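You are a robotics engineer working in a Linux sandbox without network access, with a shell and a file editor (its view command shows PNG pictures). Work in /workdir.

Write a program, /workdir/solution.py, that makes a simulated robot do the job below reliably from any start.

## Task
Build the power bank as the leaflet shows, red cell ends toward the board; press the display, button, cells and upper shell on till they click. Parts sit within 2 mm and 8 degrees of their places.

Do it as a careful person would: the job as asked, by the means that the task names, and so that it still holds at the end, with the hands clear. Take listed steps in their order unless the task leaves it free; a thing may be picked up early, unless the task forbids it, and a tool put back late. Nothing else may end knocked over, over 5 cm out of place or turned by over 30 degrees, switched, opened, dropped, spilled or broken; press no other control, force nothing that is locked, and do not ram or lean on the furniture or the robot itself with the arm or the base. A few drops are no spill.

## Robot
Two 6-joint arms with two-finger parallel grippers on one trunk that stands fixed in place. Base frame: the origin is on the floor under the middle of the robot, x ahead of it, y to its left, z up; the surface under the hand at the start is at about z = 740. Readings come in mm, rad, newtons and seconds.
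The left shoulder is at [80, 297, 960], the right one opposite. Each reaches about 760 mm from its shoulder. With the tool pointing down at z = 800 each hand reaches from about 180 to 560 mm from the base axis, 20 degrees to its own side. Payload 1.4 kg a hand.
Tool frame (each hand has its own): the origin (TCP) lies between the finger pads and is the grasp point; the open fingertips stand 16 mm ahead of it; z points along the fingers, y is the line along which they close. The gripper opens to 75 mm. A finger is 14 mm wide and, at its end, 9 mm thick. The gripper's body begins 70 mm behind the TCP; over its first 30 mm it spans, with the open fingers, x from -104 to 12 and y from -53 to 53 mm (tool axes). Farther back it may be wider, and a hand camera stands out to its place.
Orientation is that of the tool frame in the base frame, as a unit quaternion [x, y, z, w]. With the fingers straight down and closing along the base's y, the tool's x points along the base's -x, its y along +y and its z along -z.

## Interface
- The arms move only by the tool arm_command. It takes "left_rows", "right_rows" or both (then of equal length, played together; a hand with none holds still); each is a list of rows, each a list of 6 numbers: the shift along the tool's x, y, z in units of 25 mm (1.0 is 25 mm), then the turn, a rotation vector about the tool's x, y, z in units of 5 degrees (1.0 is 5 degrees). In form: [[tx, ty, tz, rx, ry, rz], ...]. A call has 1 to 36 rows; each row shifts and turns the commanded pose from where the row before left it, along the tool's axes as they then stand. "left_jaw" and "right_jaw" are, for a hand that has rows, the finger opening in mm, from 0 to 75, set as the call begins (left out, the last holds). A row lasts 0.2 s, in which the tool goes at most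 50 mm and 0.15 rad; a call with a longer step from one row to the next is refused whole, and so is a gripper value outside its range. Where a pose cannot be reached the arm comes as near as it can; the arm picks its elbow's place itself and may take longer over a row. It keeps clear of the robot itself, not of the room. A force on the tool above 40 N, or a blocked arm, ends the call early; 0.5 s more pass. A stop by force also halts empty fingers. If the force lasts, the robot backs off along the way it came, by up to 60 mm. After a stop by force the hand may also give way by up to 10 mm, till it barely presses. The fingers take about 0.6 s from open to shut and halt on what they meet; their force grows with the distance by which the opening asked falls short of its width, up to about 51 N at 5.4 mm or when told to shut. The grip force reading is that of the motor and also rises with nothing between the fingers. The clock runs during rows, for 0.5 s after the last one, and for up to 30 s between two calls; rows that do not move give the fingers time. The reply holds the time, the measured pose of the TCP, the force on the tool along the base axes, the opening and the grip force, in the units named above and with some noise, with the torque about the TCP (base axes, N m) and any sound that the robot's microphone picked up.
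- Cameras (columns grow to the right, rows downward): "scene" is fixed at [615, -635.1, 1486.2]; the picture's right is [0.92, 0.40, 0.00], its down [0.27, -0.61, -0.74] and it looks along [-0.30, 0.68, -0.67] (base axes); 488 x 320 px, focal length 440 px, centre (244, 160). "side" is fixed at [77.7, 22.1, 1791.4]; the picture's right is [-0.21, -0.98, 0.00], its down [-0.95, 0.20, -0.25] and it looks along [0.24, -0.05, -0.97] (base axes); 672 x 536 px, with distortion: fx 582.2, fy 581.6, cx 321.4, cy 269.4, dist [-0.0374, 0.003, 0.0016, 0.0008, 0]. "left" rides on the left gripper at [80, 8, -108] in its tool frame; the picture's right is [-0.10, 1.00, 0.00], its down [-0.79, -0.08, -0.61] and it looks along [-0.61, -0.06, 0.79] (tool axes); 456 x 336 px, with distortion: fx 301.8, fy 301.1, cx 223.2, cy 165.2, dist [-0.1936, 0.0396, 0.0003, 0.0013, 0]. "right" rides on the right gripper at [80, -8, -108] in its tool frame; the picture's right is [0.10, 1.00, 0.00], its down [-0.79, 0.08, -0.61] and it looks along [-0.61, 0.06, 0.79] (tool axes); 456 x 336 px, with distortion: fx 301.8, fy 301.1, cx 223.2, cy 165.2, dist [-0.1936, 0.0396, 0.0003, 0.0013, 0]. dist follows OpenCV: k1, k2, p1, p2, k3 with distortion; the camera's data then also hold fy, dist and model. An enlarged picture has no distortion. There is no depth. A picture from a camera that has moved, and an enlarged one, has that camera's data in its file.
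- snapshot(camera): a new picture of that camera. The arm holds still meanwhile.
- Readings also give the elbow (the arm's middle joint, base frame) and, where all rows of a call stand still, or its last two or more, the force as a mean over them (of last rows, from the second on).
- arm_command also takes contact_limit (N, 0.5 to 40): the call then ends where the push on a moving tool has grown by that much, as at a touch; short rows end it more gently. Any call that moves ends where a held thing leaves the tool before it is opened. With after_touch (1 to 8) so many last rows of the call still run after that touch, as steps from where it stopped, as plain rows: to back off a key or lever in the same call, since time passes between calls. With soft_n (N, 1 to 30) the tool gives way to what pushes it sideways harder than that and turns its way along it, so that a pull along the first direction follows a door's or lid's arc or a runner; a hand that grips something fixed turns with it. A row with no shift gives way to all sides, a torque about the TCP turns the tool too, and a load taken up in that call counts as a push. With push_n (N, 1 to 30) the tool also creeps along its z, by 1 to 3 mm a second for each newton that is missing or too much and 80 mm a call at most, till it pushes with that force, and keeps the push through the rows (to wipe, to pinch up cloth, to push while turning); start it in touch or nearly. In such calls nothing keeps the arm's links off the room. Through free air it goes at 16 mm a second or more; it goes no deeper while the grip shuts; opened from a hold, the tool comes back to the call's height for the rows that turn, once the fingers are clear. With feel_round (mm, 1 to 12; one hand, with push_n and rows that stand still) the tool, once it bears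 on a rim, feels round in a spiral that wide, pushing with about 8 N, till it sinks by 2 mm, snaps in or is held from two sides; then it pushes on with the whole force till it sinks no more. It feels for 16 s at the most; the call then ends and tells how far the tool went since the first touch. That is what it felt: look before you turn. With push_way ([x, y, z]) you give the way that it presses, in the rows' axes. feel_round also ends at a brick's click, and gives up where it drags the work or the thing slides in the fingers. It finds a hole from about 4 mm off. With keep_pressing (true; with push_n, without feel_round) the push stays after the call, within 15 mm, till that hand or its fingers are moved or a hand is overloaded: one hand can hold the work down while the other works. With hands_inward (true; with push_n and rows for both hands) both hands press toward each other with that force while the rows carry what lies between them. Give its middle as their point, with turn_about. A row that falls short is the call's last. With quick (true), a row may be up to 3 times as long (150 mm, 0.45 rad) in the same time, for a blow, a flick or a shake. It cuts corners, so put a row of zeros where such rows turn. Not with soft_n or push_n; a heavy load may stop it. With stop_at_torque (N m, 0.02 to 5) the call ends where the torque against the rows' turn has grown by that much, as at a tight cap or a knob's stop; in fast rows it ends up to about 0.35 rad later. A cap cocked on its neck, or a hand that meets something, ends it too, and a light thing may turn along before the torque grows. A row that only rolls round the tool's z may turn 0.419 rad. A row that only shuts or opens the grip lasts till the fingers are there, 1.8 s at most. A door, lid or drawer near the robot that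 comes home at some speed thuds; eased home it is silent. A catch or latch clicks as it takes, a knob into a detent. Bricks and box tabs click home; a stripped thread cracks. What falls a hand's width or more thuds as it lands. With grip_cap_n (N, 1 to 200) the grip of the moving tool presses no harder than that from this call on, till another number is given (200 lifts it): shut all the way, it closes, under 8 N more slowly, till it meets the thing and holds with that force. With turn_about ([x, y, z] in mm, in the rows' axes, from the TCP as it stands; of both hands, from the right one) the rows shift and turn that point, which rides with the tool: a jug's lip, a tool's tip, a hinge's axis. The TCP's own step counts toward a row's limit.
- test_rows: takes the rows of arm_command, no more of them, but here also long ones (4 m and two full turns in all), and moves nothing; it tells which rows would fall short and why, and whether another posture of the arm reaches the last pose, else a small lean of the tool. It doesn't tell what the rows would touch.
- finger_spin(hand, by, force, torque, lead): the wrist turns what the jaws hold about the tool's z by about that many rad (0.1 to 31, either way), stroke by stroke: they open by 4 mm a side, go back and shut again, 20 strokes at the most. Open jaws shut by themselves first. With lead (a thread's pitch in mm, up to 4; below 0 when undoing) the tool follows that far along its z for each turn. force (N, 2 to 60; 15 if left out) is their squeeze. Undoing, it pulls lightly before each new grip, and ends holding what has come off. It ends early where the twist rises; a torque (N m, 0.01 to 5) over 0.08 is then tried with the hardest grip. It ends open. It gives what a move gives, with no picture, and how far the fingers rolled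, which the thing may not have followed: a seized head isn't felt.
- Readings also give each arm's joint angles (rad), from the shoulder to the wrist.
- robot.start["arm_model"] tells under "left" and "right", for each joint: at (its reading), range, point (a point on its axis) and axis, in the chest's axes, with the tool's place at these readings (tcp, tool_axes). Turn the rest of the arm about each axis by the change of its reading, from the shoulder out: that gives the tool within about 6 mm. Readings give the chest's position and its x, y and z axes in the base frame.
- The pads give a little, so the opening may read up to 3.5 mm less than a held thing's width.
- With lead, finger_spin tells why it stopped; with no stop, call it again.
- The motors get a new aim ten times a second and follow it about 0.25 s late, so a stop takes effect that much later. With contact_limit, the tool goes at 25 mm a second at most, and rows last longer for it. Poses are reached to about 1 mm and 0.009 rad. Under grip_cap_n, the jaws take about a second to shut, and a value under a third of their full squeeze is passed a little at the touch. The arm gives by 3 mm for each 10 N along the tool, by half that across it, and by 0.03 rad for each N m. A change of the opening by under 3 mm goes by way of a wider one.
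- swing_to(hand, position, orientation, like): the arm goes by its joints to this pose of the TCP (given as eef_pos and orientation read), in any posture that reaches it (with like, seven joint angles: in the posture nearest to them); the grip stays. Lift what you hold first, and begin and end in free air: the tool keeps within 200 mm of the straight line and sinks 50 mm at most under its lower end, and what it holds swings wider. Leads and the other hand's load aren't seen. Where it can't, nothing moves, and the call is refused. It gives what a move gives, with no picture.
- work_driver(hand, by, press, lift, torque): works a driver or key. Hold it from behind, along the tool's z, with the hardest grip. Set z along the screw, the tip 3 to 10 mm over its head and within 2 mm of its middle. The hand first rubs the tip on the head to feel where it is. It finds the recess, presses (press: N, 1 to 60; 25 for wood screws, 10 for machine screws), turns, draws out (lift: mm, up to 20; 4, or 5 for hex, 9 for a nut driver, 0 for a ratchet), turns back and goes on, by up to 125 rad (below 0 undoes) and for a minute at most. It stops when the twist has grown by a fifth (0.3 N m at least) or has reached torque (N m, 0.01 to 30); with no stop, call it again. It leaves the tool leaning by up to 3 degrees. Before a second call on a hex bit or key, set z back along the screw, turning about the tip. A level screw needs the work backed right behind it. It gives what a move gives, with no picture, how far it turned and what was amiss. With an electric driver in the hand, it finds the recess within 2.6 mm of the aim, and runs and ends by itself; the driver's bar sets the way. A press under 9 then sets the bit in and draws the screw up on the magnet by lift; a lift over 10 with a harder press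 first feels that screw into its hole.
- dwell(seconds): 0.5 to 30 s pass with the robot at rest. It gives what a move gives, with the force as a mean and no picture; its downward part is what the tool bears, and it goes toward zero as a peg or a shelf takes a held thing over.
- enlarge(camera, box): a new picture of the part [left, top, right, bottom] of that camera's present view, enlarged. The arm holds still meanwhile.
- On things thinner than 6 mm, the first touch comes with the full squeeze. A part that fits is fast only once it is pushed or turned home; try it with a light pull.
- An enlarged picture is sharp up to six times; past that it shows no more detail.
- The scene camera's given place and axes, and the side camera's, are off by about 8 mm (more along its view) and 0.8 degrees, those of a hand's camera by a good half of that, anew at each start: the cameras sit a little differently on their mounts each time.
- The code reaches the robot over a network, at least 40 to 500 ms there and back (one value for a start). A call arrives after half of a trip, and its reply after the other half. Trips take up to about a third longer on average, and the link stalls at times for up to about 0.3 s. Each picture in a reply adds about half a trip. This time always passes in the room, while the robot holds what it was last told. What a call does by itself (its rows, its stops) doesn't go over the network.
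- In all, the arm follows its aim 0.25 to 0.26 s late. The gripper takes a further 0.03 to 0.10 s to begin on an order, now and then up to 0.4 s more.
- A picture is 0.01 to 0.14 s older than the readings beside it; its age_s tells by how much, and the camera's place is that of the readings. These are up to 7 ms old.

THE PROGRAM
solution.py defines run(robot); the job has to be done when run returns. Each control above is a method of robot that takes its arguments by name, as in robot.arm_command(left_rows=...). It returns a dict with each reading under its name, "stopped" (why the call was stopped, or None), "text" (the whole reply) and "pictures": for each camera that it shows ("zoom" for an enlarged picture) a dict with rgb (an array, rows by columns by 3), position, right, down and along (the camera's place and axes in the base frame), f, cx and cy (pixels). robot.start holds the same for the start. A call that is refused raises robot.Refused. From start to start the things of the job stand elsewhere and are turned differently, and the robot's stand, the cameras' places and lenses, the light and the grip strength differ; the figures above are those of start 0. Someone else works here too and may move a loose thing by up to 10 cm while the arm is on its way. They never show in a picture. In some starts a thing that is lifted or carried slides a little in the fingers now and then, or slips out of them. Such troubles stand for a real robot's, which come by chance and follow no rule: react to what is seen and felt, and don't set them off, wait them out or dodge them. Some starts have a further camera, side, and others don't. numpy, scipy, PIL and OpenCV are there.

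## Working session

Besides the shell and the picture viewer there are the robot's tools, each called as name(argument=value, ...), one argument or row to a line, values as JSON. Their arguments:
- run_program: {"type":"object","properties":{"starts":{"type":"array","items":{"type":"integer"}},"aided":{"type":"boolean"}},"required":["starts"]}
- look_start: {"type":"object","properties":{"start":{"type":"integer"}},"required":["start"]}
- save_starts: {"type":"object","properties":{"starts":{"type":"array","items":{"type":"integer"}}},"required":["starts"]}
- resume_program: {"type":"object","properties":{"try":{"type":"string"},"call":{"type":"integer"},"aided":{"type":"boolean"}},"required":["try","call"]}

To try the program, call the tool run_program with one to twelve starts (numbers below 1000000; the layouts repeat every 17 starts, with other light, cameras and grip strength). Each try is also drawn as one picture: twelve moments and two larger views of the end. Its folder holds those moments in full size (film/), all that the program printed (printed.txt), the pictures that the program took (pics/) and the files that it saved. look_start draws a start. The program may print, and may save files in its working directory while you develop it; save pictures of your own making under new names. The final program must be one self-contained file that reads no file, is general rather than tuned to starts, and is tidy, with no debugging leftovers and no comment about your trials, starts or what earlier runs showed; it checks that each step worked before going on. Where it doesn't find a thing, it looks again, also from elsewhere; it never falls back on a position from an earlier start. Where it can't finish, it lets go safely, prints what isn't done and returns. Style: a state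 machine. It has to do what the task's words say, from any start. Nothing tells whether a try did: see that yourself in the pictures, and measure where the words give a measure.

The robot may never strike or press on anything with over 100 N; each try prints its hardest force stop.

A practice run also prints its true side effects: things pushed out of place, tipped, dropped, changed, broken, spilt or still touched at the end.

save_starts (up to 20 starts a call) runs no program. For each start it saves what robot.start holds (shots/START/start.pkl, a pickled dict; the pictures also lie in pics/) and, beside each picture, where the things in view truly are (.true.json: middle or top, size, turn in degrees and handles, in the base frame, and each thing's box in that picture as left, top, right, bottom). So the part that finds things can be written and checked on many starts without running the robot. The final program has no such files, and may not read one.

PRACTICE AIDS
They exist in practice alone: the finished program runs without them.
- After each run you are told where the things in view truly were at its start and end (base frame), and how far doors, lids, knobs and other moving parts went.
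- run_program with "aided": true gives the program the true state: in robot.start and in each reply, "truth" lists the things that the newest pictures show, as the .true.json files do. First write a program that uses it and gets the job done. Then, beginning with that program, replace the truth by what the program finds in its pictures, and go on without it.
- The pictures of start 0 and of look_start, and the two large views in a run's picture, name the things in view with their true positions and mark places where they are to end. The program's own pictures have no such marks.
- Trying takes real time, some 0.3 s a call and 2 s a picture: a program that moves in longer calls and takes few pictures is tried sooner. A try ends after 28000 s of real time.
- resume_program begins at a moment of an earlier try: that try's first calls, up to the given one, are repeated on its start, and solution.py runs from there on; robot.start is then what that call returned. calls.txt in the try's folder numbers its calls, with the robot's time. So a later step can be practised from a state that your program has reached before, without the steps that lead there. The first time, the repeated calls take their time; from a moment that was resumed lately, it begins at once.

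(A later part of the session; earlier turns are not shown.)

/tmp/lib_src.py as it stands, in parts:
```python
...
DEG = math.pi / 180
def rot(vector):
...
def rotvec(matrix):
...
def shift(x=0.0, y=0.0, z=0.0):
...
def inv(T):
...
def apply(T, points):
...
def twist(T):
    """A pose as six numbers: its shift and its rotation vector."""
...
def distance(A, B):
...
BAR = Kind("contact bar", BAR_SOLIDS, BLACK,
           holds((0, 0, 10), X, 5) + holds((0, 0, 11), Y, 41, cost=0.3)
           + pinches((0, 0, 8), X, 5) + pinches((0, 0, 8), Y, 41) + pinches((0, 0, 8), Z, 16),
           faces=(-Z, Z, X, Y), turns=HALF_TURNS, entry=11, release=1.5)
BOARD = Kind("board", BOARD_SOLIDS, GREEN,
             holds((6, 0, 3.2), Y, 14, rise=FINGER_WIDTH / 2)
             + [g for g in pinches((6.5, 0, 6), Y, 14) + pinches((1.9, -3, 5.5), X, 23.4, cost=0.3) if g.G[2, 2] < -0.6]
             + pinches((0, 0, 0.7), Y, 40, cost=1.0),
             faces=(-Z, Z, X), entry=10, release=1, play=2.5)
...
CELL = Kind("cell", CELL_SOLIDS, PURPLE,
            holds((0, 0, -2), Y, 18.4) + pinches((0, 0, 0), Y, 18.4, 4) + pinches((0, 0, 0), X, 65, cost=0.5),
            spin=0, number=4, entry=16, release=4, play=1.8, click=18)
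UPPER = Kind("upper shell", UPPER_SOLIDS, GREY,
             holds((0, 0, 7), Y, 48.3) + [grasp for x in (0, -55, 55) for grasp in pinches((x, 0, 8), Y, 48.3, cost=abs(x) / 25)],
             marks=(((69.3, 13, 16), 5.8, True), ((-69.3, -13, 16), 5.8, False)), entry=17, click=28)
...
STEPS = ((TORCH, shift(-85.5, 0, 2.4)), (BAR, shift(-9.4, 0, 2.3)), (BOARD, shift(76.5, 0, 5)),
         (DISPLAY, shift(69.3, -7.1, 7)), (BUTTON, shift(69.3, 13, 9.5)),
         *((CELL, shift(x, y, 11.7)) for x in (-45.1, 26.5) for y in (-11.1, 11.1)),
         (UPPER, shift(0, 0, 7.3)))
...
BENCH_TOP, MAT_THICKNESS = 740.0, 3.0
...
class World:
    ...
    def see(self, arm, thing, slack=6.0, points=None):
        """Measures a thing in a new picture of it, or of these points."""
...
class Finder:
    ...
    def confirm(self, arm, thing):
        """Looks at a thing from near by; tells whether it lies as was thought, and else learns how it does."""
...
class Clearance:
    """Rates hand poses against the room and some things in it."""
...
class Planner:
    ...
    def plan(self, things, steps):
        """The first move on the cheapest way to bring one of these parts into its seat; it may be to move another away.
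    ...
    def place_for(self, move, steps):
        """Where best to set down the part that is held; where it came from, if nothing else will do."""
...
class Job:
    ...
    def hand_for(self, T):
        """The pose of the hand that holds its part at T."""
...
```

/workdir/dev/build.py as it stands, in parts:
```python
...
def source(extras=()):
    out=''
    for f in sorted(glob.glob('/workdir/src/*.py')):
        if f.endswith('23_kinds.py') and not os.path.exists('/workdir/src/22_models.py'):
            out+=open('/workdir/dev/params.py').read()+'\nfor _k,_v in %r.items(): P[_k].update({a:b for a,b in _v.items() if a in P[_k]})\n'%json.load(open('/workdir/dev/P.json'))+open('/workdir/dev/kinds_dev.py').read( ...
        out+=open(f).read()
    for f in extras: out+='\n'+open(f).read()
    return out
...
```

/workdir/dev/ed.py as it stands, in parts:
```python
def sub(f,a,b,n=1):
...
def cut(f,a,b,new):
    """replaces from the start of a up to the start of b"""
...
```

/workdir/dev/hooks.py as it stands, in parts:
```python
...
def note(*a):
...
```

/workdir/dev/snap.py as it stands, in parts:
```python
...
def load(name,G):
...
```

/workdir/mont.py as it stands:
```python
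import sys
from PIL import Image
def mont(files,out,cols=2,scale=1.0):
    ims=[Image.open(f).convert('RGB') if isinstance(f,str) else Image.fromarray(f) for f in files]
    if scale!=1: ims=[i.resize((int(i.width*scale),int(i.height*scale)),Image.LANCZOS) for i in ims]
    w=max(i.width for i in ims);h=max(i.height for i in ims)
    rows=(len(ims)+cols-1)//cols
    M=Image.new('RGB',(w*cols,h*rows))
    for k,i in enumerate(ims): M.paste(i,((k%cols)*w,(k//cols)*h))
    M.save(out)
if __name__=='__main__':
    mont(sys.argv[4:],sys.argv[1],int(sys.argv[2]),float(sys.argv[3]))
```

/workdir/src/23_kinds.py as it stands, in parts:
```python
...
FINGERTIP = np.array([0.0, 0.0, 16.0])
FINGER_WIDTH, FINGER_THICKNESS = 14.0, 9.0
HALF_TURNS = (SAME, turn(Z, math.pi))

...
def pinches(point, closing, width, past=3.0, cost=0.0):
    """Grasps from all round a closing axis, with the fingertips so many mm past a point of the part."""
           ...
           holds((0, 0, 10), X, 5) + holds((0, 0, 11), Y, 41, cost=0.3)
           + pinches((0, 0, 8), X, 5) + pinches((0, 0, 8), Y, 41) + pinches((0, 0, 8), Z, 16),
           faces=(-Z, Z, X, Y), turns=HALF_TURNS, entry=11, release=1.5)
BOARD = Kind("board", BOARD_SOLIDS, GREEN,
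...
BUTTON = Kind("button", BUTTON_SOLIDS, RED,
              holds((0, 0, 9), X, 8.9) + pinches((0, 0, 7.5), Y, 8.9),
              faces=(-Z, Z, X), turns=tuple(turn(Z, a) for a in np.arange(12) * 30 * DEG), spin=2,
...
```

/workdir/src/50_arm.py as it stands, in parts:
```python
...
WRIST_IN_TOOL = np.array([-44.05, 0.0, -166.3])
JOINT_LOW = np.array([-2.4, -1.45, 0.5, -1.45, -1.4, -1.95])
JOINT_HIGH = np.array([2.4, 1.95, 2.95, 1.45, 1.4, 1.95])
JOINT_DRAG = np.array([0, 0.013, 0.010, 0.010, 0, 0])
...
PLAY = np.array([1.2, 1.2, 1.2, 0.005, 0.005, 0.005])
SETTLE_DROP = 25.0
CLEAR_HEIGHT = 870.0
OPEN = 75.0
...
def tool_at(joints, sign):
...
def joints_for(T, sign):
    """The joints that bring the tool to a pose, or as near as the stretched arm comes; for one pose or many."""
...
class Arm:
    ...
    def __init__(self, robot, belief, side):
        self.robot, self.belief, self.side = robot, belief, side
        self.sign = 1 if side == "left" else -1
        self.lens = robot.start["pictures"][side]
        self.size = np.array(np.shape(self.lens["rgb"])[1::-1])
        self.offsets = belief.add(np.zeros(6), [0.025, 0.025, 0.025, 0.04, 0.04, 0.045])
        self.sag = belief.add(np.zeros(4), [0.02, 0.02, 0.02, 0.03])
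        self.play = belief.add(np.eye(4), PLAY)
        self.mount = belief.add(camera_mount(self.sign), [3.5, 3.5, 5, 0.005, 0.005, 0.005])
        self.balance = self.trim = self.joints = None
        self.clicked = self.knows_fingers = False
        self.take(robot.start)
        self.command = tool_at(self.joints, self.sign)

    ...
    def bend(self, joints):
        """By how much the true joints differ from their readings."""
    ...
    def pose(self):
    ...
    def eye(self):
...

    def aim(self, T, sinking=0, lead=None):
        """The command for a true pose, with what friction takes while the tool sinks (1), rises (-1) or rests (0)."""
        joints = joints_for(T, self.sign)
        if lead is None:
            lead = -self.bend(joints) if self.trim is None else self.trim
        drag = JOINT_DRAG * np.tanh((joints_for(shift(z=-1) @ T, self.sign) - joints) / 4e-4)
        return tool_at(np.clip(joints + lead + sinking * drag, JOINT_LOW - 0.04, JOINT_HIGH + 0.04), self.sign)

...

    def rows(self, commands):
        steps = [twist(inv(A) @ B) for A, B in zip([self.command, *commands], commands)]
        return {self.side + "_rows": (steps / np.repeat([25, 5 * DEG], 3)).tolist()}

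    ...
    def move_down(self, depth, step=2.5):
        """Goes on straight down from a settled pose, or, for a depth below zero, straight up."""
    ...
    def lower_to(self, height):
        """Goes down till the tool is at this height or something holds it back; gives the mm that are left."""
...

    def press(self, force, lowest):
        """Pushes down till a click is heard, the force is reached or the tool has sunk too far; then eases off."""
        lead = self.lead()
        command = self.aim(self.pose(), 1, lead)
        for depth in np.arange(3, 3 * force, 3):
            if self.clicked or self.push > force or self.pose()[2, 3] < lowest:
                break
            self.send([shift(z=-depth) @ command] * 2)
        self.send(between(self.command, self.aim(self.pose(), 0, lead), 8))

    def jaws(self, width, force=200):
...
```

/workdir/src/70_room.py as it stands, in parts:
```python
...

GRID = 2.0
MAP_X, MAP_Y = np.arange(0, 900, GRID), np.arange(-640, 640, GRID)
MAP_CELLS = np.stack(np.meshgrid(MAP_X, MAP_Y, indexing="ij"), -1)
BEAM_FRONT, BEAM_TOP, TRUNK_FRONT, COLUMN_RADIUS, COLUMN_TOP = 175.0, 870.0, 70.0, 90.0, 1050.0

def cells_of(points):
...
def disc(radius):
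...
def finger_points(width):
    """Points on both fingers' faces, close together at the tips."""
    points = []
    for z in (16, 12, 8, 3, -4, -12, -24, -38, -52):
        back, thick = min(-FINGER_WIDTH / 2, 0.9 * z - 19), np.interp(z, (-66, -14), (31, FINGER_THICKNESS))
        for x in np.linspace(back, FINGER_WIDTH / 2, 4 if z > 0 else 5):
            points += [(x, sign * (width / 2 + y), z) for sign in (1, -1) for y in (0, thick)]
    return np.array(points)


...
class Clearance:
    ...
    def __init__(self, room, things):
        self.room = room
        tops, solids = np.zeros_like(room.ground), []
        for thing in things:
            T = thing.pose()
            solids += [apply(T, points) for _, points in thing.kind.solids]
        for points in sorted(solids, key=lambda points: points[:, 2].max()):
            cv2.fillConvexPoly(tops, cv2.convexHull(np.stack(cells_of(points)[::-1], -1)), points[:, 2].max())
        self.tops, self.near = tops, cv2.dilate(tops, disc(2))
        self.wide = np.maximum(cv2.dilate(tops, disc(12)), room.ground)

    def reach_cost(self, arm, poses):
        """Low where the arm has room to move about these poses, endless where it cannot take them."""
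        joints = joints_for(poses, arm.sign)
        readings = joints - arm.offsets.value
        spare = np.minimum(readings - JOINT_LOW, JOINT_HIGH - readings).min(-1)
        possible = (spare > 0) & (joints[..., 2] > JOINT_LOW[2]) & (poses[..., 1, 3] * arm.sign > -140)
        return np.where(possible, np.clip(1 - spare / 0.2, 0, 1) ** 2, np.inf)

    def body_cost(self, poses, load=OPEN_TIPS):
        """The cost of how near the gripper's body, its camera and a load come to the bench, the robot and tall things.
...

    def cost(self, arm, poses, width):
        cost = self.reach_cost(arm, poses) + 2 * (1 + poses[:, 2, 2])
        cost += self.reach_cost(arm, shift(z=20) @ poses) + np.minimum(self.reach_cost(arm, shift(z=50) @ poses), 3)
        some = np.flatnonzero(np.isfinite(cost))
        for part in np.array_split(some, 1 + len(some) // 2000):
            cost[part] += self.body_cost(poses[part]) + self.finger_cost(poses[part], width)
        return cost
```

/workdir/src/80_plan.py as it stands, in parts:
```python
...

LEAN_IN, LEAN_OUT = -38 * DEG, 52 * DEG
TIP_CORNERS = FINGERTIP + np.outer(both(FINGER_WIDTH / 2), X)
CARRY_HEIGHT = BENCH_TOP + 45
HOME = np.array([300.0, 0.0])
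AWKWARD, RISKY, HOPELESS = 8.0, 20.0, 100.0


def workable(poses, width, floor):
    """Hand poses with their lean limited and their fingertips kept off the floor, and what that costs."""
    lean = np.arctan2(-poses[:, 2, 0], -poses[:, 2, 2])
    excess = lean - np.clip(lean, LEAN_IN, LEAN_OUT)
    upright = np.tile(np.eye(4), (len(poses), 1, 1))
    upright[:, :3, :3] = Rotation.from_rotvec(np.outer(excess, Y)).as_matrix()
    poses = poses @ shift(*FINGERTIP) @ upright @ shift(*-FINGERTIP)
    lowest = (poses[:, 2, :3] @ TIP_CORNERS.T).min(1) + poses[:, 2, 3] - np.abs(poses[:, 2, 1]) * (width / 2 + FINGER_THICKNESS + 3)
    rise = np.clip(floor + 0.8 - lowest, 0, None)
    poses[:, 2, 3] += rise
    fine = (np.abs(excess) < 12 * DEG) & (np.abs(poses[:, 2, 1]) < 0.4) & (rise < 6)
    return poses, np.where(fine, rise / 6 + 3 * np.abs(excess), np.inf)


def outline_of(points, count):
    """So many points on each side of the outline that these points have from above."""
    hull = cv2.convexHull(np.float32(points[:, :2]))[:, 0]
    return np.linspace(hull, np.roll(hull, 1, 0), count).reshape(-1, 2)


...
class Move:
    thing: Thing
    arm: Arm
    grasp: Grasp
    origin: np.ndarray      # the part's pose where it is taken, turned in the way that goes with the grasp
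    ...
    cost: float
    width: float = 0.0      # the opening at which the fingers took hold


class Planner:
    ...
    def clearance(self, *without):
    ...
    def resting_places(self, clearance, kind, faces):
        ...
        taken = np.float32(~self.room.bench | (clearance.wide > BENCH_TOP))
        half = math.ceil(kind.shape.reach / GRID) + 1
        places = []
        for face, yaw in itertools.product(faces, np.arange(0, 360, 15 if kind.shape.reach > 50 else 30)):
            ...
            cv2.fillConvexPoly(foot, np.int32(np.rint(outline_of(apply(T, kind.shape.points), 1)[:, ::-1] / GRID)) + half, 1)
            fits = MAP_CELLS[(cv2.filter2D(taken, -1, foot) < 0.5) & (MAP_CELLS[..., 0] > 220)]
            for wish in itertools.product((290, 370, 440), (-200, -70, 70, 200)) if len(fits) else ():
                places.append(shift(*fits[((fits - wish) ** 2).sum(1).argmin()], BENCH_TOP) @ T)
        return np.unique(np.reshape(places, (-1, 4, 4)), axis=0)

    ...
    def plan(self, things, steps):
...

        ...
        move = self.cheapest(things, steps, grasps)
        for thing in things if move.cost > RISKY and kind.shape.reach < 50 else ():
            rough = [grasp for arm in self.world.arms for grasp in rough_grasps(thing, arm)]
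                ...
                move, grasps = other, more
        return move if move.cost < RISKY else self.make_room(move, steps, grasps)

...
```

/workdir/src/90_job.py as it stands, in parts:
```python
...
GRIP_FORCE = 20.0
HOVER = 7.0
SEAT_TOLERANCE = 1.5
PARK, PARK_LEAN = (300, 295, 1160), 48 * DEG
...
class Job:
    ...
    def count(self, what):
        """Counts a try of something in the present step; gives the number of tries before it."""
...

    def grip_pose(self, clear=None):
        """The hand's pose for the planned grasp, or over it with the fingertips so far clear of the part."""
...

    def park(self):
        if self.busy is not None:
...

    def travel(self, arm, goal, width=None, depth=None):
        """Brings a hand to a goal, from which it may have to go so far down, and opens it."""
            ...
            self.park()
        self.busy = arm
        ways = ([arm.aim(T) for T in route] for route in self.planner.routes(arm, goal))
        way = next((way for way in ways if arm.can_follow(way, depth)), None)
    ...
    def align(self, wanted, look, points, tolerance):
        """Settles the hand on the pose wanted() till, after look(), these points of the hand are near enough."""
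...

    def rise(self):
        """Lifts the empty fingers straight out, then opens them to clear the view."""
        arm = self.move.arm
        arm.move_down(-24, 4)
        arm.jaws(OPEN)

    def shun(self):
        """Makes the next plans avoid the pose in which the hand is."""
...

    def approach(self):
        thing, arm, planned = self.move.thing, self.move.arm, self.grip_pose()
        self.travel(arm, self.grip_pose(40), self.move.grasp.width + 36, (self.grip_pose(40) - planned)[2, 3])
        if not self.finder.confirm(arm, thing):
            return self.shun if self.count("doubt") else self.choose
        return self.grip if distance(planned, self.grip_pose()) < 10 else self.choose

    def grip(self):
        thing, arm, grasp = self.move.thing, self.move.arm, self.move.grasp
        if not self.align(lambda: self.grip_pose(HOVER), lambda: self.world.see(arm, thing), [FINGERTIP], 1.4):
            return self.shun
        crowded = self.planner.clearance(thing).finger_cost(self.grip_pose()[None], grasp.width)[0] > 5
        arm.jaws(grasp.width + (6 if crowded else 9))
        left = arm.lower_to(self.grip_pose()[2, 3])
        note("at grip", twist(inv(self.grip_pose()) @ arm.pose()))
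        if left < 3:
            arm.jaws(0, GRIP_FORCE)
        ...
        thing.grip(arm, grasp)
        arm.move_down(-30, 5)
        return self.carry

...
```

View /workdir/tmp/a.png

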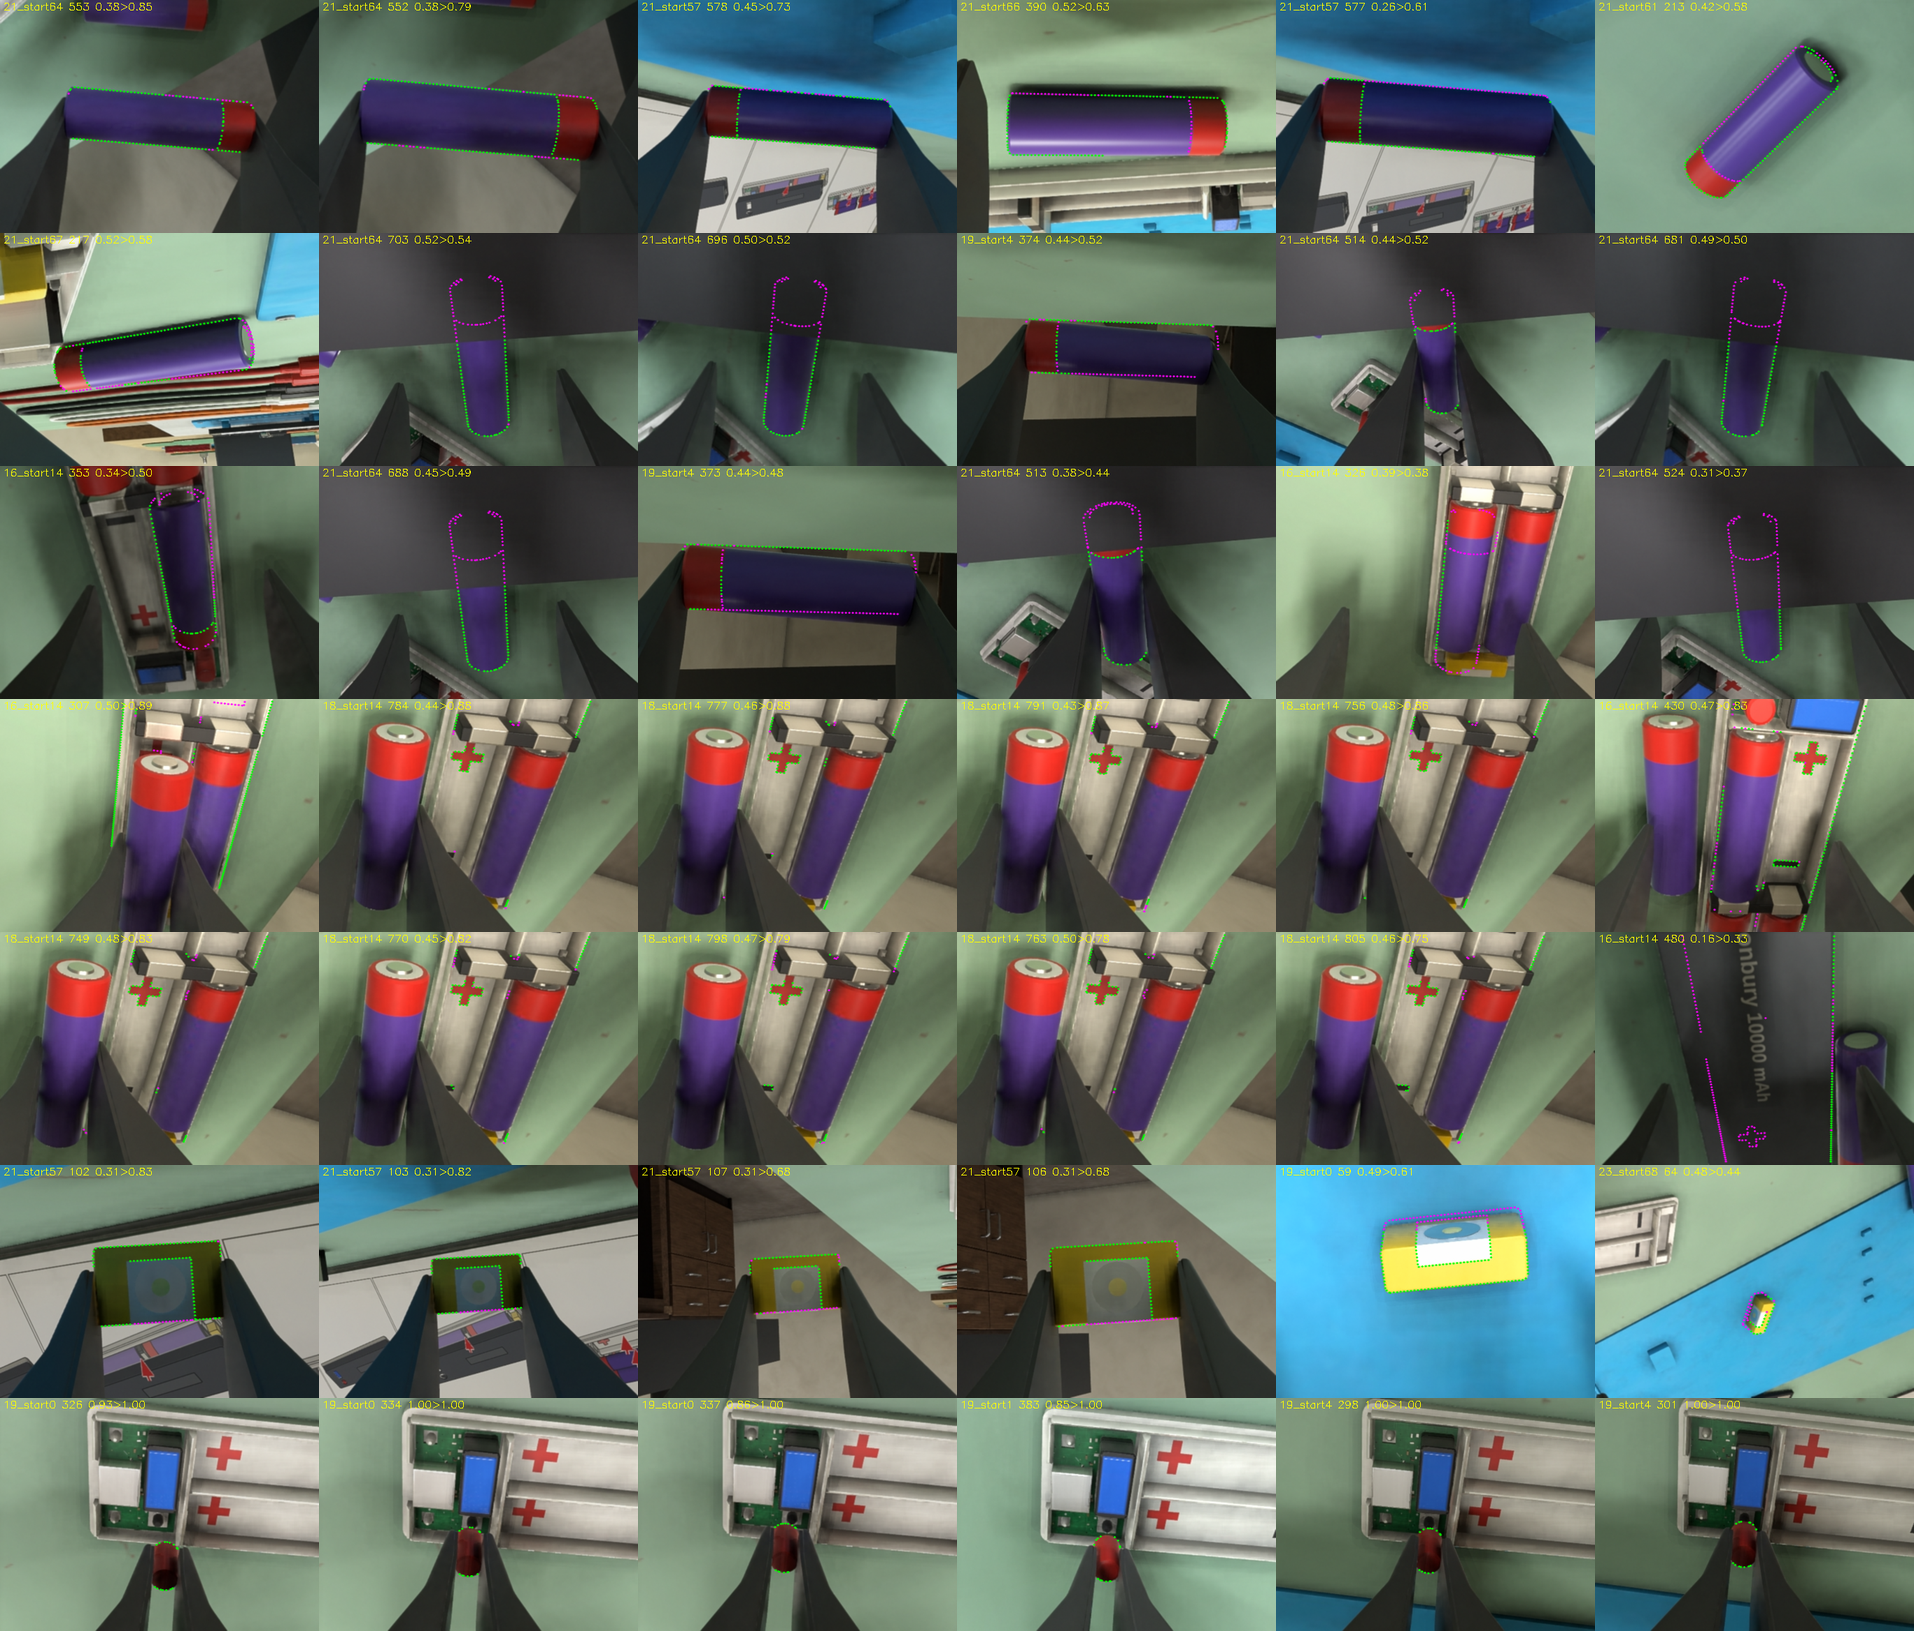

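```bash
cd /workdir
cat > /tmp/e.py <<'E'
exec(open('/workdir/dev/ed.py').read())
# arm
sub('50_arm.py',"JOINT_LOW = np.array([-2.4, -1.45, 0.5,","JOINT_LOW = np.array([-2.4, -1.45, 0.64,")
sub('50_arm.py',"SETTLE_DROP = 25.0\n","MOST_TRIM = np.array([10, 10, 14, 0.05, 0.05, 0.05])\nSETTLE_DROP = 25.0\n")
sub('50_arm.py',"""        self.balance = self.trim = self.joints = None
""","""        self.balance = self.joints = None
        self.trim = np.zeros(6)
""")
cut('50_arm.py',"    def aim(self, T","    def rows(self",'''    def reading_for(self, T, sinking=0):
        """The read pose for a true one, with what friction takes while the tool sinks (1), rises (-1) or rests (0)."""
        joints = joints_for(T, self.sign)
        drag = JOINT_DRAG * np.tanh((joints_for(shift(z=-1) @ T, self.sign) - joints) / 4e-4)
        return tool_at(joints - self.bend(joints) + sinking * drag, self.sign)

    def aim(self, T, sinking=0, lead=None):
        """The command for a true pose."""
        lead = self.trim if lead is None else lead
        command = shift(*lead[:3]) @ self.reading_for(T, sinking) @ pose(rotation=rot(lead[3:]))
        return tool_at(np.clip(joints_for(command, self.sign), JOINT_LOW - 0.04, JOINT_HIGH + 0.04), self.sign)

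    def lead(self):
        """How far the command lies ahead of the tool: a shift along the base's axes and a turn about the tool's."""
        read = self.reading_for(self.pose())
        return np.r_[self.command[:3, 3] - read[:3, 3], rotvec(inv(read) @ self.command)]

    def retrim(self, gain=1.0):
        """After settling, learns how far the command has to lie from where the tool is to be."""
        self.trim = np.clip(self.trim + gain * (self.lead() - self.trim), -MOST_TRIM, MOST_TRIM)

''')
sub('50_arm.py',"""    def press(self, force""",'''    def lift_to(self, height):
        """Goes straight up till the tool is at least at this height."""
        for _ in range(3):
            if (left := height - self.pose()[2, 3]) > 0:
                self.move_down(-left - 6, 4)

    def press(self, force''')
# kinds
sub('23_kinds.py',"""           + pinches((0, 0, 8), X, 5) + pinches((0, 0, 8), Y, 41) + pinches((0, 0, 8), Z, 16),
           faces=(-Z, Z, X, Y),""","""           + pinches((0, 0, 8), X, 5) + pinches((0, 0, 10), Y, 41) + pinches((0, 0, 8), Z, 16),
           faces=(-Z, Z, X),""")
sub('23_kinds.py',"pinches((0, 0, 7.5), Y, 8.9)","pinches((0, 0, 8.5), Y, 8.9)")
# room
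sub('70_room.py',"""    for z in (16, 12, 8, 3, -4, -12, -24, -38, -52):
        back, thick = min(-FINGER_WIDTH / 2, 0.9 * z - 19), np.interp(z, (-66, -14), (31, FINGER_THICKNESS))
        for x in np.linspace(back, FINGER_WIDTH / 2, 4 if z > 0 else 5):
""","""    for z in (16, 12, 8, 3, -5, -24, -52):
        back = np.interp(z, (-52, HEEL[2], 3, 13), (-66, HEEL[0], -16, -FINGER_WIDTH / 2))
        thick = np.interp(z, (-66, -14), (31, FINGER_THICKNESS))
        for x in np.linspace(back, FINGER_WIDTH / 2, 4 if z > 0 else 8):
""")
sub('23_kinds.py',"FINGER_WIDTH, FINGER_THICKNESS = 14.0, 9.0\n","HEEL = np.array([-50.0, 0.0, -5.0])     # the corner of the fingers' broad part\nFINGER_WIDTH, FINGER_THICKNESS = 14.0, 9.0\n")
sub('70_room.py',"self.wide = np.maximum(cv2.dilate(tops, disc(12)), room.ground)","self.wide = np.maximum(cv2.dilate(tops, disc(12)) + HOVER, room.ground)")
sub('70_room.py',"GRID = 2.0\n","GRID = 2.0\nHOVER = 7.0     # how far the hand keeps over what it is not to touch\n")
sub('70_room.py',"""        possible = (spare > 0) & (joints[..., 2] > JOINT_LOW[2]) & (poses[..., 1, 3] * arm.sign > -140)
        return np.where(possible, np.clip(1 - spare / 0.2, 0, 1) ** 2, np.inf)
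""","""        possible = (spare > 0) & (joints[..., 2] > JOINT_LOW[2]) & (poses[..., 1, 3] * arm.sign > -140)
        stretch = np.clip((EASY_ELBOW - readings[..., 2]) / 0.16, 0, None)
        return np.where(possible, np.clip(1 - spare / 0.2, 0, 1) ** 2 + stretch ** 2, np.inf)
""")
sub('70_room.py',"BEAM_FRONT, BEAM_TOP,","EASY_ELBOW = 1.15     # an arm that is stretched farther is hard to steer\nBEAM_FRONT, BEAM_TOP,")
sub('70_room.py',"""    def cost(self, arm, poses, width):""",'''    def play(self, T, width):
        """How much wider than a part the fingers can be on their way down to it."""
        for play in (18, 13, 9):
            points = apply(T, np.vstack([finger_points(width + more) for more in (6, play + 2)]))
            if (points[:, 2] > self.near[cells_of(points)] + 2).all():
                return play
        return 6

    def lift(self, T, width):
        """How far a hand has to rise from a pose to hover over all things, with its fingers at any opening up to this."""
        points = apply(T, np.vstack([finger_points(opening) for opening in np.linspace(0, min(width, OPEN), 4)]))
        return float((self.wide[cells_of(points)] - points[:, 2]).max())

    def cost(self, arm, poses, width):''')
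# plan
sub('80_plan.py',"LEAN_IN, LEAN_OUT = -38 * DEG, 52 * DEG\n","""# With the fingertips on the bench, the heels touch it at one lean and the camera at another; each lies so far from them.
HEEL_LEAN, HEEL_REACH, CAMERA_LEAN, CAMERA_REACH = 22 * DEG, 54.0, 50 * DEG, 150.0
""")
cut('80_plan.py',"def workable(","def outline_of",'''def workable(poses, width, floor):
    """Hand poses with their fingertips kept off the floor and their lean limited to suit, and what that costs."""
    lean = np.arctan2(-poses[:, 2, 0], -poses[:, 2, 2])
    slant = np.abs(poses[:, 2, 1])
    height = poses[:, 2, :3] @ FINGERTIP + poses[:, 2, 3] - slant * (width / 2 + FINGER_THICKNESS + 3) - floor - 0.8
    corner = FINGER_WIDTH / 2 * np.abs(np.sin(lean.clip(-HEEL_LEAN - 0.07, CAMERA_LEAN + 0.04)))
    room = np.clip(height, corner, 14)
    excess = lean - np.clip(lean, -HEEL_LEAN - room / HEEL_REACH, CAMERA_LEAN + room / CAMERA_REACH)
    upright = np.tile(np.eye(4), (len(poses), 1, 1))
    upright[:, :3, :3] = Rotation.from_rotvec(np.outer(excess, Y)).as_matrix()
    poses = poses @ shift(*FINGERTIP) @ upright @ shift(*-FINGERTIP)
    rise = np.clip(corner - height, 0, None)
    poses[:, 2, 3] += rise
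    fine = (np.abs(excess) < 13 * DEG) & (slant < 0.4) & (rise < corner + 2.5 * np.cos(lean))
    return poses, np.where(fine, rise / 6 + 3 * np.abs(excess), np.inf)


''')
sub('80_plan.py',"""            fits = MAP_CELLS[(cv2.filter2D(taken, -1, foot) < 0.5) & (MAP_CELLS[..., 0] > 220)]
            for wish in itertools.product((290, 370, 440), (-200, -70, 70, 200)) if len(fits) else ():
                places.append(shift(*fits[((fits - wish) ** 2).sum(1).argmin()], BENCH_TOP) @ T)
""","""            free = (cv2.filter2D(taken, -1, foot) < 0.5) & (MAP_CELLS[..., 0] > 220)
            fits, crowding = MAP_CELLS[free], cv2.filter2D(crowded, -1, foot / foot.sum())[free]
            for wish in itertools.product((290, 370, 440), (-200, -70, 70, 200)) if len(fits) else ():
                places.append(shift(*fits[(np.linalg.norm(fits - wish, axis=1) + 200 * crowding).argmin()], BENCH_TOP) @ T)
""")
sub('80_plan.py',"""        half = math.ceil(kind.shape.reach / GRID) + 1
""","""        crowded = np.float32(cv2.dilate(clearance.tops, disc(36)) > 0)
        half = math.ceil(kind.shape.reach / GRID) + 1
""")
sub('80_plan.py',"move.cost > RISKY and kind.shape.reach < 50","move.cost > FAIR and kind.shape.reach < 50")
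sub('80_plan.py',"return move if move.cost < RISKY else","return move if move.cost < FAIR else")
sub('80_plan.py',"AWKWARD, RISKY, HOPELESS = 8.0, 20.0, 100.0","AWKWARD, FAIR, HOPELESS = 8.0, 15.0, 100.0")
# job
sub('90_job.py',"HOVER = 7.0\n","")
cut('90_job.py',"    def grip_pose(","    def park(",'''    def grip_pose(self, lift=0.0):
        """The hand's pose for the planned grasp, or so far over it."""
        thing, grasp = self.move.thing, self.move.grasp
        return shift(z=lift) @ workable((thing.pose() @ grasp.G)[None], grasp.width, thing.points()[:, 2].min())[0][0]

''')
sub('90_job.py',"""        self.busy = arm
        ways =""","""        self.busy, arm.trim = arm, arm.trim / 2
        ways =""")
cut('90_job.py',"    def rise(self)","    def shun(",'''    def rise(self):
        """Lifts the empty fingers straight out and clear of all things, then opens them to clear the view."""
        arm = self.move.arm
        arm.lift_to(arm.pose()[2, 3] + max(self.planner.clearance().lift(arm.pose(), OPEN), 16))
        arm.jaws(OPEN)

''')
cut('90_job.py',"    def approach(self)","        note(\"at grip\"",'''    def approach(self):
        thing, arm, planned = self.move.thing, self.move.arm, self.grip_pose()
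        width = self.move.grasp.width + 36
        self.move.hover = self.planner.clearance().lift(planned, width)
        self.travel(arm, self.grip_pose(self.move.hover + 33), width, self.move.hover + 33)
        if not self.finder.confirm(arm, thing):
            return self.shun if self.count("doubt") else self.choose
        return self.grip if distance(planned, self.grip_pose()) < 10 else self.choose

    def grip(self):
        thing, arm, grasp = self.move.thing, self.move.arm, self.move.grasp
        if not self.align(lambda: self.grip_pose(self.move.hover), lambda: self.world.see(arm, thing), [FINGERTIP], 1.4):
            return self.shun
        arm.jaws(grasp.width + self.planner.clearance(thing).play(self.grip_pose(), grasp.width))
        left = arm.lower_to(self.grip_pose()[2, 3])
''')
sub('90_job.py',"        arm.move_down(-30, 5)\n","        arm.lift_to(arm.pose()[2, 3] + max(self.move.hover, 20))\n")
sub('80_plan.py',"    width: float = 0.0      # the opening","    hover: float = 0.0      # how far over the grasp the hand lines up\n    width: float = 0.0      # the opening")
E
python3 /tmp/e.py; grep -n "RISKY\|LEAN_IN\|LEAN_OUT\|\.trim" src/*.py; cat dev/snap.py dev/p2.py; ls /tmp/*.pkl dev/*.pkl snaps 2>/dev/null
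```

```text
src/50_arm.py:83:        self.trim = np.zeros(6)
src/50_arm.py:125:        lead = self.trim if lead is None else lead
src/50_arm.py:136:        self.trim = np.clip(self.trim + gain * (self.lead() - self.trim), -MOST_TRIM, MOST_TRIM)
src/90_job.py:105:        self.busy, arm.trim = arm, arm.trim / 2
"""snap.py RUN [upto]: replays a run and pickles the state (room, things, arms) to /workdir/snaps/RUN_upto.pkl; load(name) rebuilds a Job in the present source."""
import sys,pickle,os,types
sys.path.insert(0,'/workdir/dev')
import numpy as np
def save(run,upto=None):
    from replay import replay
    G=replay('/workdir/runs/'+run,upto);job=G['DEV']['job'];w=job.world
    S=dict(run=run,room={k:getattr(job.room,k) for k in('bench','ground','inside')},nodes=[n.value for n in w.belief.nodes],cov=w.belief.cov,
           things=[(t.known,None if t.carrier is None else 'shell' if t.carrier is w.shell else t.carrier.side) for t in w.things],
           seated={k:w.things.index(t) for k,t in w.seated.items()},arms=[dict(joints=a.joints,command=a.command,trim=a.trim,balance=a.balance,width=a.width) for a in w.arms],
           start=job.robot.start)
    os.makedirs('/workdir/snaps',exist_ok=True);pickle.dump(S,open('/workdir/snaps/%s_%s.pkl'%(run,upto or 'end'),'wb'))
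def load(name,G):
    S=pickle.load(open('/workdir/snaps/%s.pkl'%name,'rb'))
    job=G['Job'](types.SimpleNamespace(start=S['start'],Refused=Exception));w=job.world
    for k,v in S['room'].items(): setattr(job.room,k,v)
    job.room.drawn=True
    for n,v in zip(w.belief.nodes,S['nodes']): n.value=v
    w.belief.cov=S['cov']
    for t,(known,c) in zip(w.things,S['things']): t.known=known;t.carrier={None:None,'shell':w.shell,'left':w.arms[0],'right':w.arms[1]}[c]
    for k,i in S['seated'].items(): w.seated[k]=w.things[i]
    for a,d in zip(w.arms,S['arms']): a.__dict__.update(d)
    return job
if __name__=='__main__': save(sys.argv[1],int(sys.argv[2]) if len(sys.argv)>2 else None)
exec(open('/workdir/dev/lib.py').read())
import snap
def show(job,m):
    H=workable((m.origin@m.grasp.G)[None],m.grasp.width,m.thing.points()[:,2].min())[0][0]
    return '%-12s %s %s direct %d rough %d fits %d w %.0f lean %.0f cost %.1f joints %s'%(m.thing.kind.name,m.thing.middle()[:2].round(),m.arm.side[0],m.direct,m.grasp.rough,m.grasp.fits,m.grasp.width,math.atan2(-H[2,0],-H[2,2])/DEG,m.cost,joints_for(H,m.arm.sign).round(2)[[2,3,5]])
if __name__=='__main__':
  for name in sys.argv[1:]:
    job=snap.load(name,globals());pl=job.planner;n=len(job.seated);print(name,'shell cost',pl.shell_costs(job.shell.pose()[None],STEPS[n:]))
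    t0=time.time();print(show(job,pl.plan([job.shell],STEPS[n:])),'%.1fs'%(time.time()-t0))
    cells=job.world.loose(CELL)
    for k in range(n,10):
        kind=STEPS[k][0];t=cells.pop() if kind is CELL else job.world.loose(kind)[0]
        if t.known: t0=time.time();print(show(job,pl.plan([t],STEPS[k:])),'%.1fs'%(time.time()-t0))
dev/a3.pkl
dev/a4.pkl
dev/f1.pkl
dev/tones.pkl

snaps:
019_start11_584.pkl
019_start15_end.pkl
019_start16_289.pkl
019_start4_end.pkl
019_start6_end.pkl
019_start7_end.pkl
019_start8_232.pkl
023_start83_233.pkl
```

```bash
cd /workdir; for r in 72 75 68; do grep -m1 MOVE runs/023_start$r/notes.txt; done; cd dev; (python3 snap.py 023_start72 $(grep -m1 MOVE ../runs/023_start72/notes.txt | cut -d' ' -f1); python3 snap.py 023_start68 88) & python3 snap.py 023_start75 $(grep -m1 MOVE ../runs/023_start75/notes.txt | cut -d' ' -f1); wait; ls ../snaps
```

```text
105 MOVE torch right 0 False 6.30
127 MOVE torch left 11 True 7.26
88 MOVE torch left 6 True 2.30
019_start11_584.pkl
019_start15_end.pkl
019_start16_289.pkl
019_start4_end.pkl
019_start6_end.pkl
019_start7_end.pkl
019_start8_232.pkl
023_start68_88.pkl
023_start72_105.pkl
023_start75_127.pkl
023_start83_233.pkl
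```

```bash
cd /workdir/dev; (python3 p2.py 023_start72_105 023_start68_88 019_start6_end > /tmp/a.txt 2>&1 &) ; python3 p2.py 023_start75_127 019_start15_end 019_start8_232; sleep 20; cat /tmp/a.txt
```

```text
023_start75_127 shell cost [5.77]
lower shell  [461.  53.] l direct 0 rough 0 fits 0 w 49 lean 31 cost 17.3 joints [1.82 0.07 0.19] 7.7s
torch        [318. -12.] l direct 1 rough 0 fits 1 w 28 lean 26 cost 7.5 joints [1.94 0.3  0.87] 2.3s
contact bar  [346. -93.] l direct 1 rough 0 fits 1 w 5 lean 14 cost 4.6 joints [ 1.22  0.76 -0.73] 2.3s
board        [380.  16.] r direct 0 rough 0 fits 1 w 14 lean -0 cost 6.0 joints [1.35 0.85 1.36] 1.7s
display      [ 384. -264.] r direct 0 rough 0 fits 1 w 11 lean -1 cost 6.0 joints [ 1.89  0.63 -0.46] 2.4s
button       [ 352. -397.] r direct 0 rough 0 fits 0 w 9 lean -15 cost 6.1 joints [ 1.64  0.93 -0.13] 1.8s
cell         [ 284. -177.] r direct 0 rough 0 fits 0 w 18 lean -15 cost 11.1 joints [2.01 0.71 0.5 ] 2.2s
cell         [696. 148.] l direct 0 rough 1 fits 0 w 19 lean 52 cost 22.4 joints [1.1  0.09 0.48] 7.7s
cell         [ 500. -140.] r direct 0 rough 0 fits 0 w 18 lean 0 cost 7.3 joints [1.21 0.93 1.37] 1.8s
cell         [565.  43.] l direct 0 rough 0 fits 0 w 18 lean 33 cost 7.3 joints [1.16 0.44 0.55] 1.7s
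upper shell  [550. 169.] l direct 0 rough 0 fits 1 w 48 lean 26 cost 13.9 joints [ 1.24  0.69 -1.05] 2.8s
019_start15_end shell cost [1.3]
lower shell  [490. 155.] l direct 0 rough 0 fits 0 w 49 lean -0 cost 8.0 joints [ 1.44  0.81 -1.72] 4.5s
contact bar  [705. -36.] r direct 0 rough 1 fits 0 w 10 lean 52 cost 26.7 joints [ 0.91  0.05 -0.11] 8.8s
board        [606.  53.] l direct 0 rough 0 fits 0 w 23 lean 45 cost 10.5 joints [ 1.21  0.19 -0.55] 1.9s
display      [595. 148.] l direct 0 rough 0 fits 0 w 22 lean 30 cost 6.9 joints [1.16 0.49 0.57] 2.4s
button       [639. 116.] l direct 0 rough 0 fits 0 w 9 lean 45 cost 8.2 joints [1.08 0.29 0.58] 1.7s
cell         [545. 439.] l direct 0 rough 0 fits 1 w 18 lean 26 cost 6.5 joints [ 1.18  0.79 -1.21] 2.0s
cell         [503. -74.] r direct 0 rough 0 fits 0 w 18 lean 15 cost 6.3 joints [1.16 0.76 0.69] 2.1s
cell         [391. 282.] l direct 1 rough 0 fits 1 w 18 lean -0 cost 4.7 joints [ 1.91  0.6  -0.68] 2.0s
cell         [408. 197.] l direct 1 rough 0 fits 1 w 18 lean -0 cost 2.0 joints [ 1.9   0.6  -1.46] 1.9s
upper shell  [406. 432.] l direct 1 rough 0 fits 1 w 48 lean 0 cost 3.4 joints [1.87 0.59 1.31] 3.2s
019_start8_232 shell cost [60.55]
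lower shell  [281.   5.] r direct 0 rough 0 fits 0 w 49 lean -15 cost 8.1 joints [1.84 0.6  1.45] 4.3s
contact bar  [289.  -3.] l direct 1 rough 0 fits 1 w 5 lean -0 cost 2.0 joints [ 1.82  0.72 -1.62] 2.3s
board        [ 272. -135.] r direct 0 rough 0 fits 1 w 14 lean 0 cost 65.6 joints [ 2.22  0.45 -0.8 ] 5.8s
display      [552. -46.] l direct 0 rough 0 fits 0 w 22 lean 39 cost 12.9 joints [1.16 0.24 0.11] 2.0s
button       [552.  13.] l direct 0 rough 0 fits 0 w 9 lean 45 cost 19.9 joints [ 1.45  0.04 -0.48] 9.3s
cell         [467. 350.] l direct 1 rough 0 fits 1 w 18 lean 0 cost 5.0 joints [1.72 0.68 1.79] 1.3s
cell         [536. 169.] l direct 1 rough 0 fits 1 w 18 lean 14 cost 5.6 joints [1.16 0.79 0.8 ] 1.5s
cell         [334. 171.] l direct 0 rough 0 fits 1 w 18 lean -0 cost 11.3 joints [2.04 0.54 0.61] 1.6s
cell         [228. 180.] l direct 0 rough 0 fits 0 w 18 lean -30 cost 15.7 joints [ 2.52  0.33 -1.12] 7.7s
upper shell  [331. 346.] l direct 1 rough 0 fits 1 w 48 lean -0 cost 2.6 joints [2.19 0.47 0.68] 2.4s
023_start72_105 shell cost [1.66]
lower shell  [442.  38.] l direct 0 rough 0 fits 0 w 49 lean -0 cost 8.0 joints [1.33 0.86 1.61] 5.3s
torch        [ 309. -182.] r direct 0 rough 0 fits 1 w 9 lean -0 cost 6.7 joints [2.24 0.46 1.05] 2.6s
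contact bar  [489. -17.] r direct 0 rough 0 fits 1 w 5 lean 25 cost 6.7 joints [1.41 0.42 0.3 ] 2.4s
board        [469. -91.] r direct 1 rough 0 fits 1 w 14 lean 0 cost 2.0 joints [ 1.27  0.89 -1.25] 1.7s
display      [661. -77.] r direct 0 rough 1 fits 0 w 24 lean 42 cost 20.9 joints [0.98 0.25 0.19] 10.4s
button       [371. -66.] r direct 1 rough 0 fits 1 w 9 lean 0 cost 2.0 joints [ 1.6   0.75 -0.78] 1.6s
cell         [717.  40.] l direct 0 rough 1 fits 0 w 50 lean 52 cost 31.7 joints [ 0.79  0.11 -0.02] 7.5s
cell         [ 600. -105.] r direct 0 rough 0 fits 0 w 65 lean 45 cost 10.6 joints [1.35 0.17 0.62] 2.0s
cell         [283. -25.] l direct 1 rough 0 fits 1 w 18 lean -0 cost 2.0 joints [1.53 0.77 0.61] 1.9s
cell         [521. 199.] l direct 1 rough 0 fits 1 w 18 lean 0 cost 2.3 joints [ 1.34  0.87 -1.84] 2.2s
upper shell  [676. 202.] l direct 0 rough 0 fits 0 w 48 lean 45 cost 11.8 joints [1.46 0.01 0.42] 3.4s
023_start68_88 shell cost [4.18]
lower shell  [283. -87.] r direct 0 rough 0 fits 0 w 49 lean -0 cost 8.0 joints [ 1.98  0.55 -0.35] 4.9s
torch        [426.  41.] l direct 1 rough 0 fits 1 w 28 lean -1 cost 2.3 joints [ 1.43  0.84 -1.63] 2.2s
contact bar  [545.  38.] l direct 0 rough 0 fits 0 w 41 lean 46 cost 17.3 joints [ 1.73 -0.26 -0.1 ] 15.6s
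board        [368. 234.] l direct 0 rough 0 fits 1 w 14 lean 5 cost 7.3 joints [ 2.12  0.41 -0.62] 1.9s
display      [485. -74.] r direct 1 rough 0 fits 1 w 11 lean 1 cost 5.8 joints [ 1.24  0.94 -1.84] 2.3s
button       [210. 165.] l direct 0 rough 0 fits 0 w 9 lean -15 cost 11.4 joints [ 2.39  0.48 -0.82] 1.8s
cell         [500. 206.] l direct 0 rough 0 fits 1 w 18 lean 14 cost 6.1 joints [ 1.49  0.63 -0.74] 1.9s
cell         [370. 159.] l direct 0 rough 0 fits 1 w 18 lean 4 cost 6.0 joints [ 1.92  0.54 -0.49] 1.9s
cell         [256. 325.] l direct 0 rough 0 fits 1 w 18 lean -0 cost 6.0 joints [ 2.6   0.32 -1.13] 1.7s
cell         [278. 220.] l direct 0 rough 0 fits 0 w 18 lean -15 cost 6.1 joints [ 2.04  0.73 -0.08] 1.9s
upper shell  [313. 410.] l direct 1 rough 0 fits 1 w 48 lean -0 cost 2.4 joints [2.15 0.49 0.44] 2.6s
019_start6_end shell cost [3.5]
lower shell  [440.  57.] l direct 0 rough 0 fits 0 w 49 lean 0 cost 8.0 joints [1.21 0.92 0.95] 3.3s
torch        [710. 127.] l direct 0 rough 1 fits 0 w 31 lean 52 cost 26.1 joints [0.99 0.03 0.21] 7.2s
contact bar  [706.   5.] r direct 0 rough 1 fits 0 w 7 lean 52 cost 39.1 joints [0.7  0.15 0.  ] 7.5s
board        [ 520. -202.] r direct 0 rough 0 fits 1 w 14 lean 14 cost 6.1 joints [1.38 0.68 0.78] 1.5s
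display      [ 496. -110.] r direct 0 rough 0 fits 1 w 22 lean -0 cost 6.0 joints [ 1.27  0.9  -1.72] 1.8s
button       [612. 197.] l direct 0 rough 0 fits 0 w 9 lean 30 cost 6.5 joints [1.23 0.37 0.17] 1.2s
cell         [639. -58.] r direct 0 rough 0 fits 0 w 65 lean 45 cost 12.1 joints [ 1.17  0.09 -0.12] 1.2s
cell         [680. 215.] l direct 0 rough 1 fits 0 w 22 lean 42 cost 16.7 joints [1.06 0.33 0.54] 5.8s
cell         [486. 243.] l direct 1 rough 0 fits 1 w 18 lean -0 cost 4.4 joints [1.22 0.92 0.17] 1.4s
cell         [525.  56.] r direct 0 rough 0 fits 0 w 18 lean 32 cost 7.2 joints [ 1.1   0.39 -0.13] 1.4s
upper shell  [525. 375.] l direct 0 rough 0 fits 1 w 48 lean 14 cost 6.2 joints [ 1.38  0.63 -0.4 ] 2.7s
```

```bash
cd /workdir; sed -i 's/JOINT_LOW = np.array(\[-2.4, -1.45, 0.64,/JOINT_LOW = np.array([-2.4, -1.45, 0.55,/' src/50_arm.py; python3 dev/build.py dev/hooks.py
cat > /tmp/t.py <<'E'
exec(open('/workdir/dev/lib.py').read())
import snap
job=snap.load('023_start68_88',globals());arm=job.world.arms[0];arm.trim=np.zeros(6)
print(arm.lead(),twist(inv(arm.command)@arm.aim(arm.pose(),0,arm.lead())))
for t in job.world.things[1:]:
    if t.kind in(BAR,CELL,BOARD,UPPER):
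        job.move=job.planner.plan([t],STEPS);T=job.grip_pose();t0=time.time()
        print(t.kind.name,job.planner.clearance().lift(T,job.move.grasp.width+36),job.planner.clearance(t).play(T,job.move.grasp.width),time.time()-t0)
        if t.kind is BAR:
            t.carrier=job.move.arm;t.node.value=inv(T)@job.move.origin;job.move.width=41
            p=job.planner.place_for(job.move,STEPS[1:]);H=job.hand_for(p)[None];W,c=workable(H,41,740.);print(p[:3,2:].T,c,twist(inv(H[0])@W[0]),math.atan2(-W[0,2,0],-W[0,2,2])/DEG);t.carrier=None;t.node.value=job.move.origin
E
python3 /tmp/t.py
```

```text
[-2.22  1.54 -1.89  0.    0.01  0.01] [ 0.  0.  0.  0.  0. -0.]
upper shell 16.32330961259902 18 0.030344724655151367
board 13.945992091713606 18 0.032930850982666016
cell 21.939166886872272 18 0.0330815315246582
cell 18.19970660428055 18 0.01916337013244629
cell 21.08995172116704 18 0.03296828269958496
cell 19.923746333651934 18 0.025318622589111328
contact bar 12.957989636743719 18 0.02897477149963379
[[ -0.5   -0.87   0.  ]
 [348.02  76.96 742.53]] [0.] [0. 0. 0. 0. 0. 0.] 45.00000000000001
```

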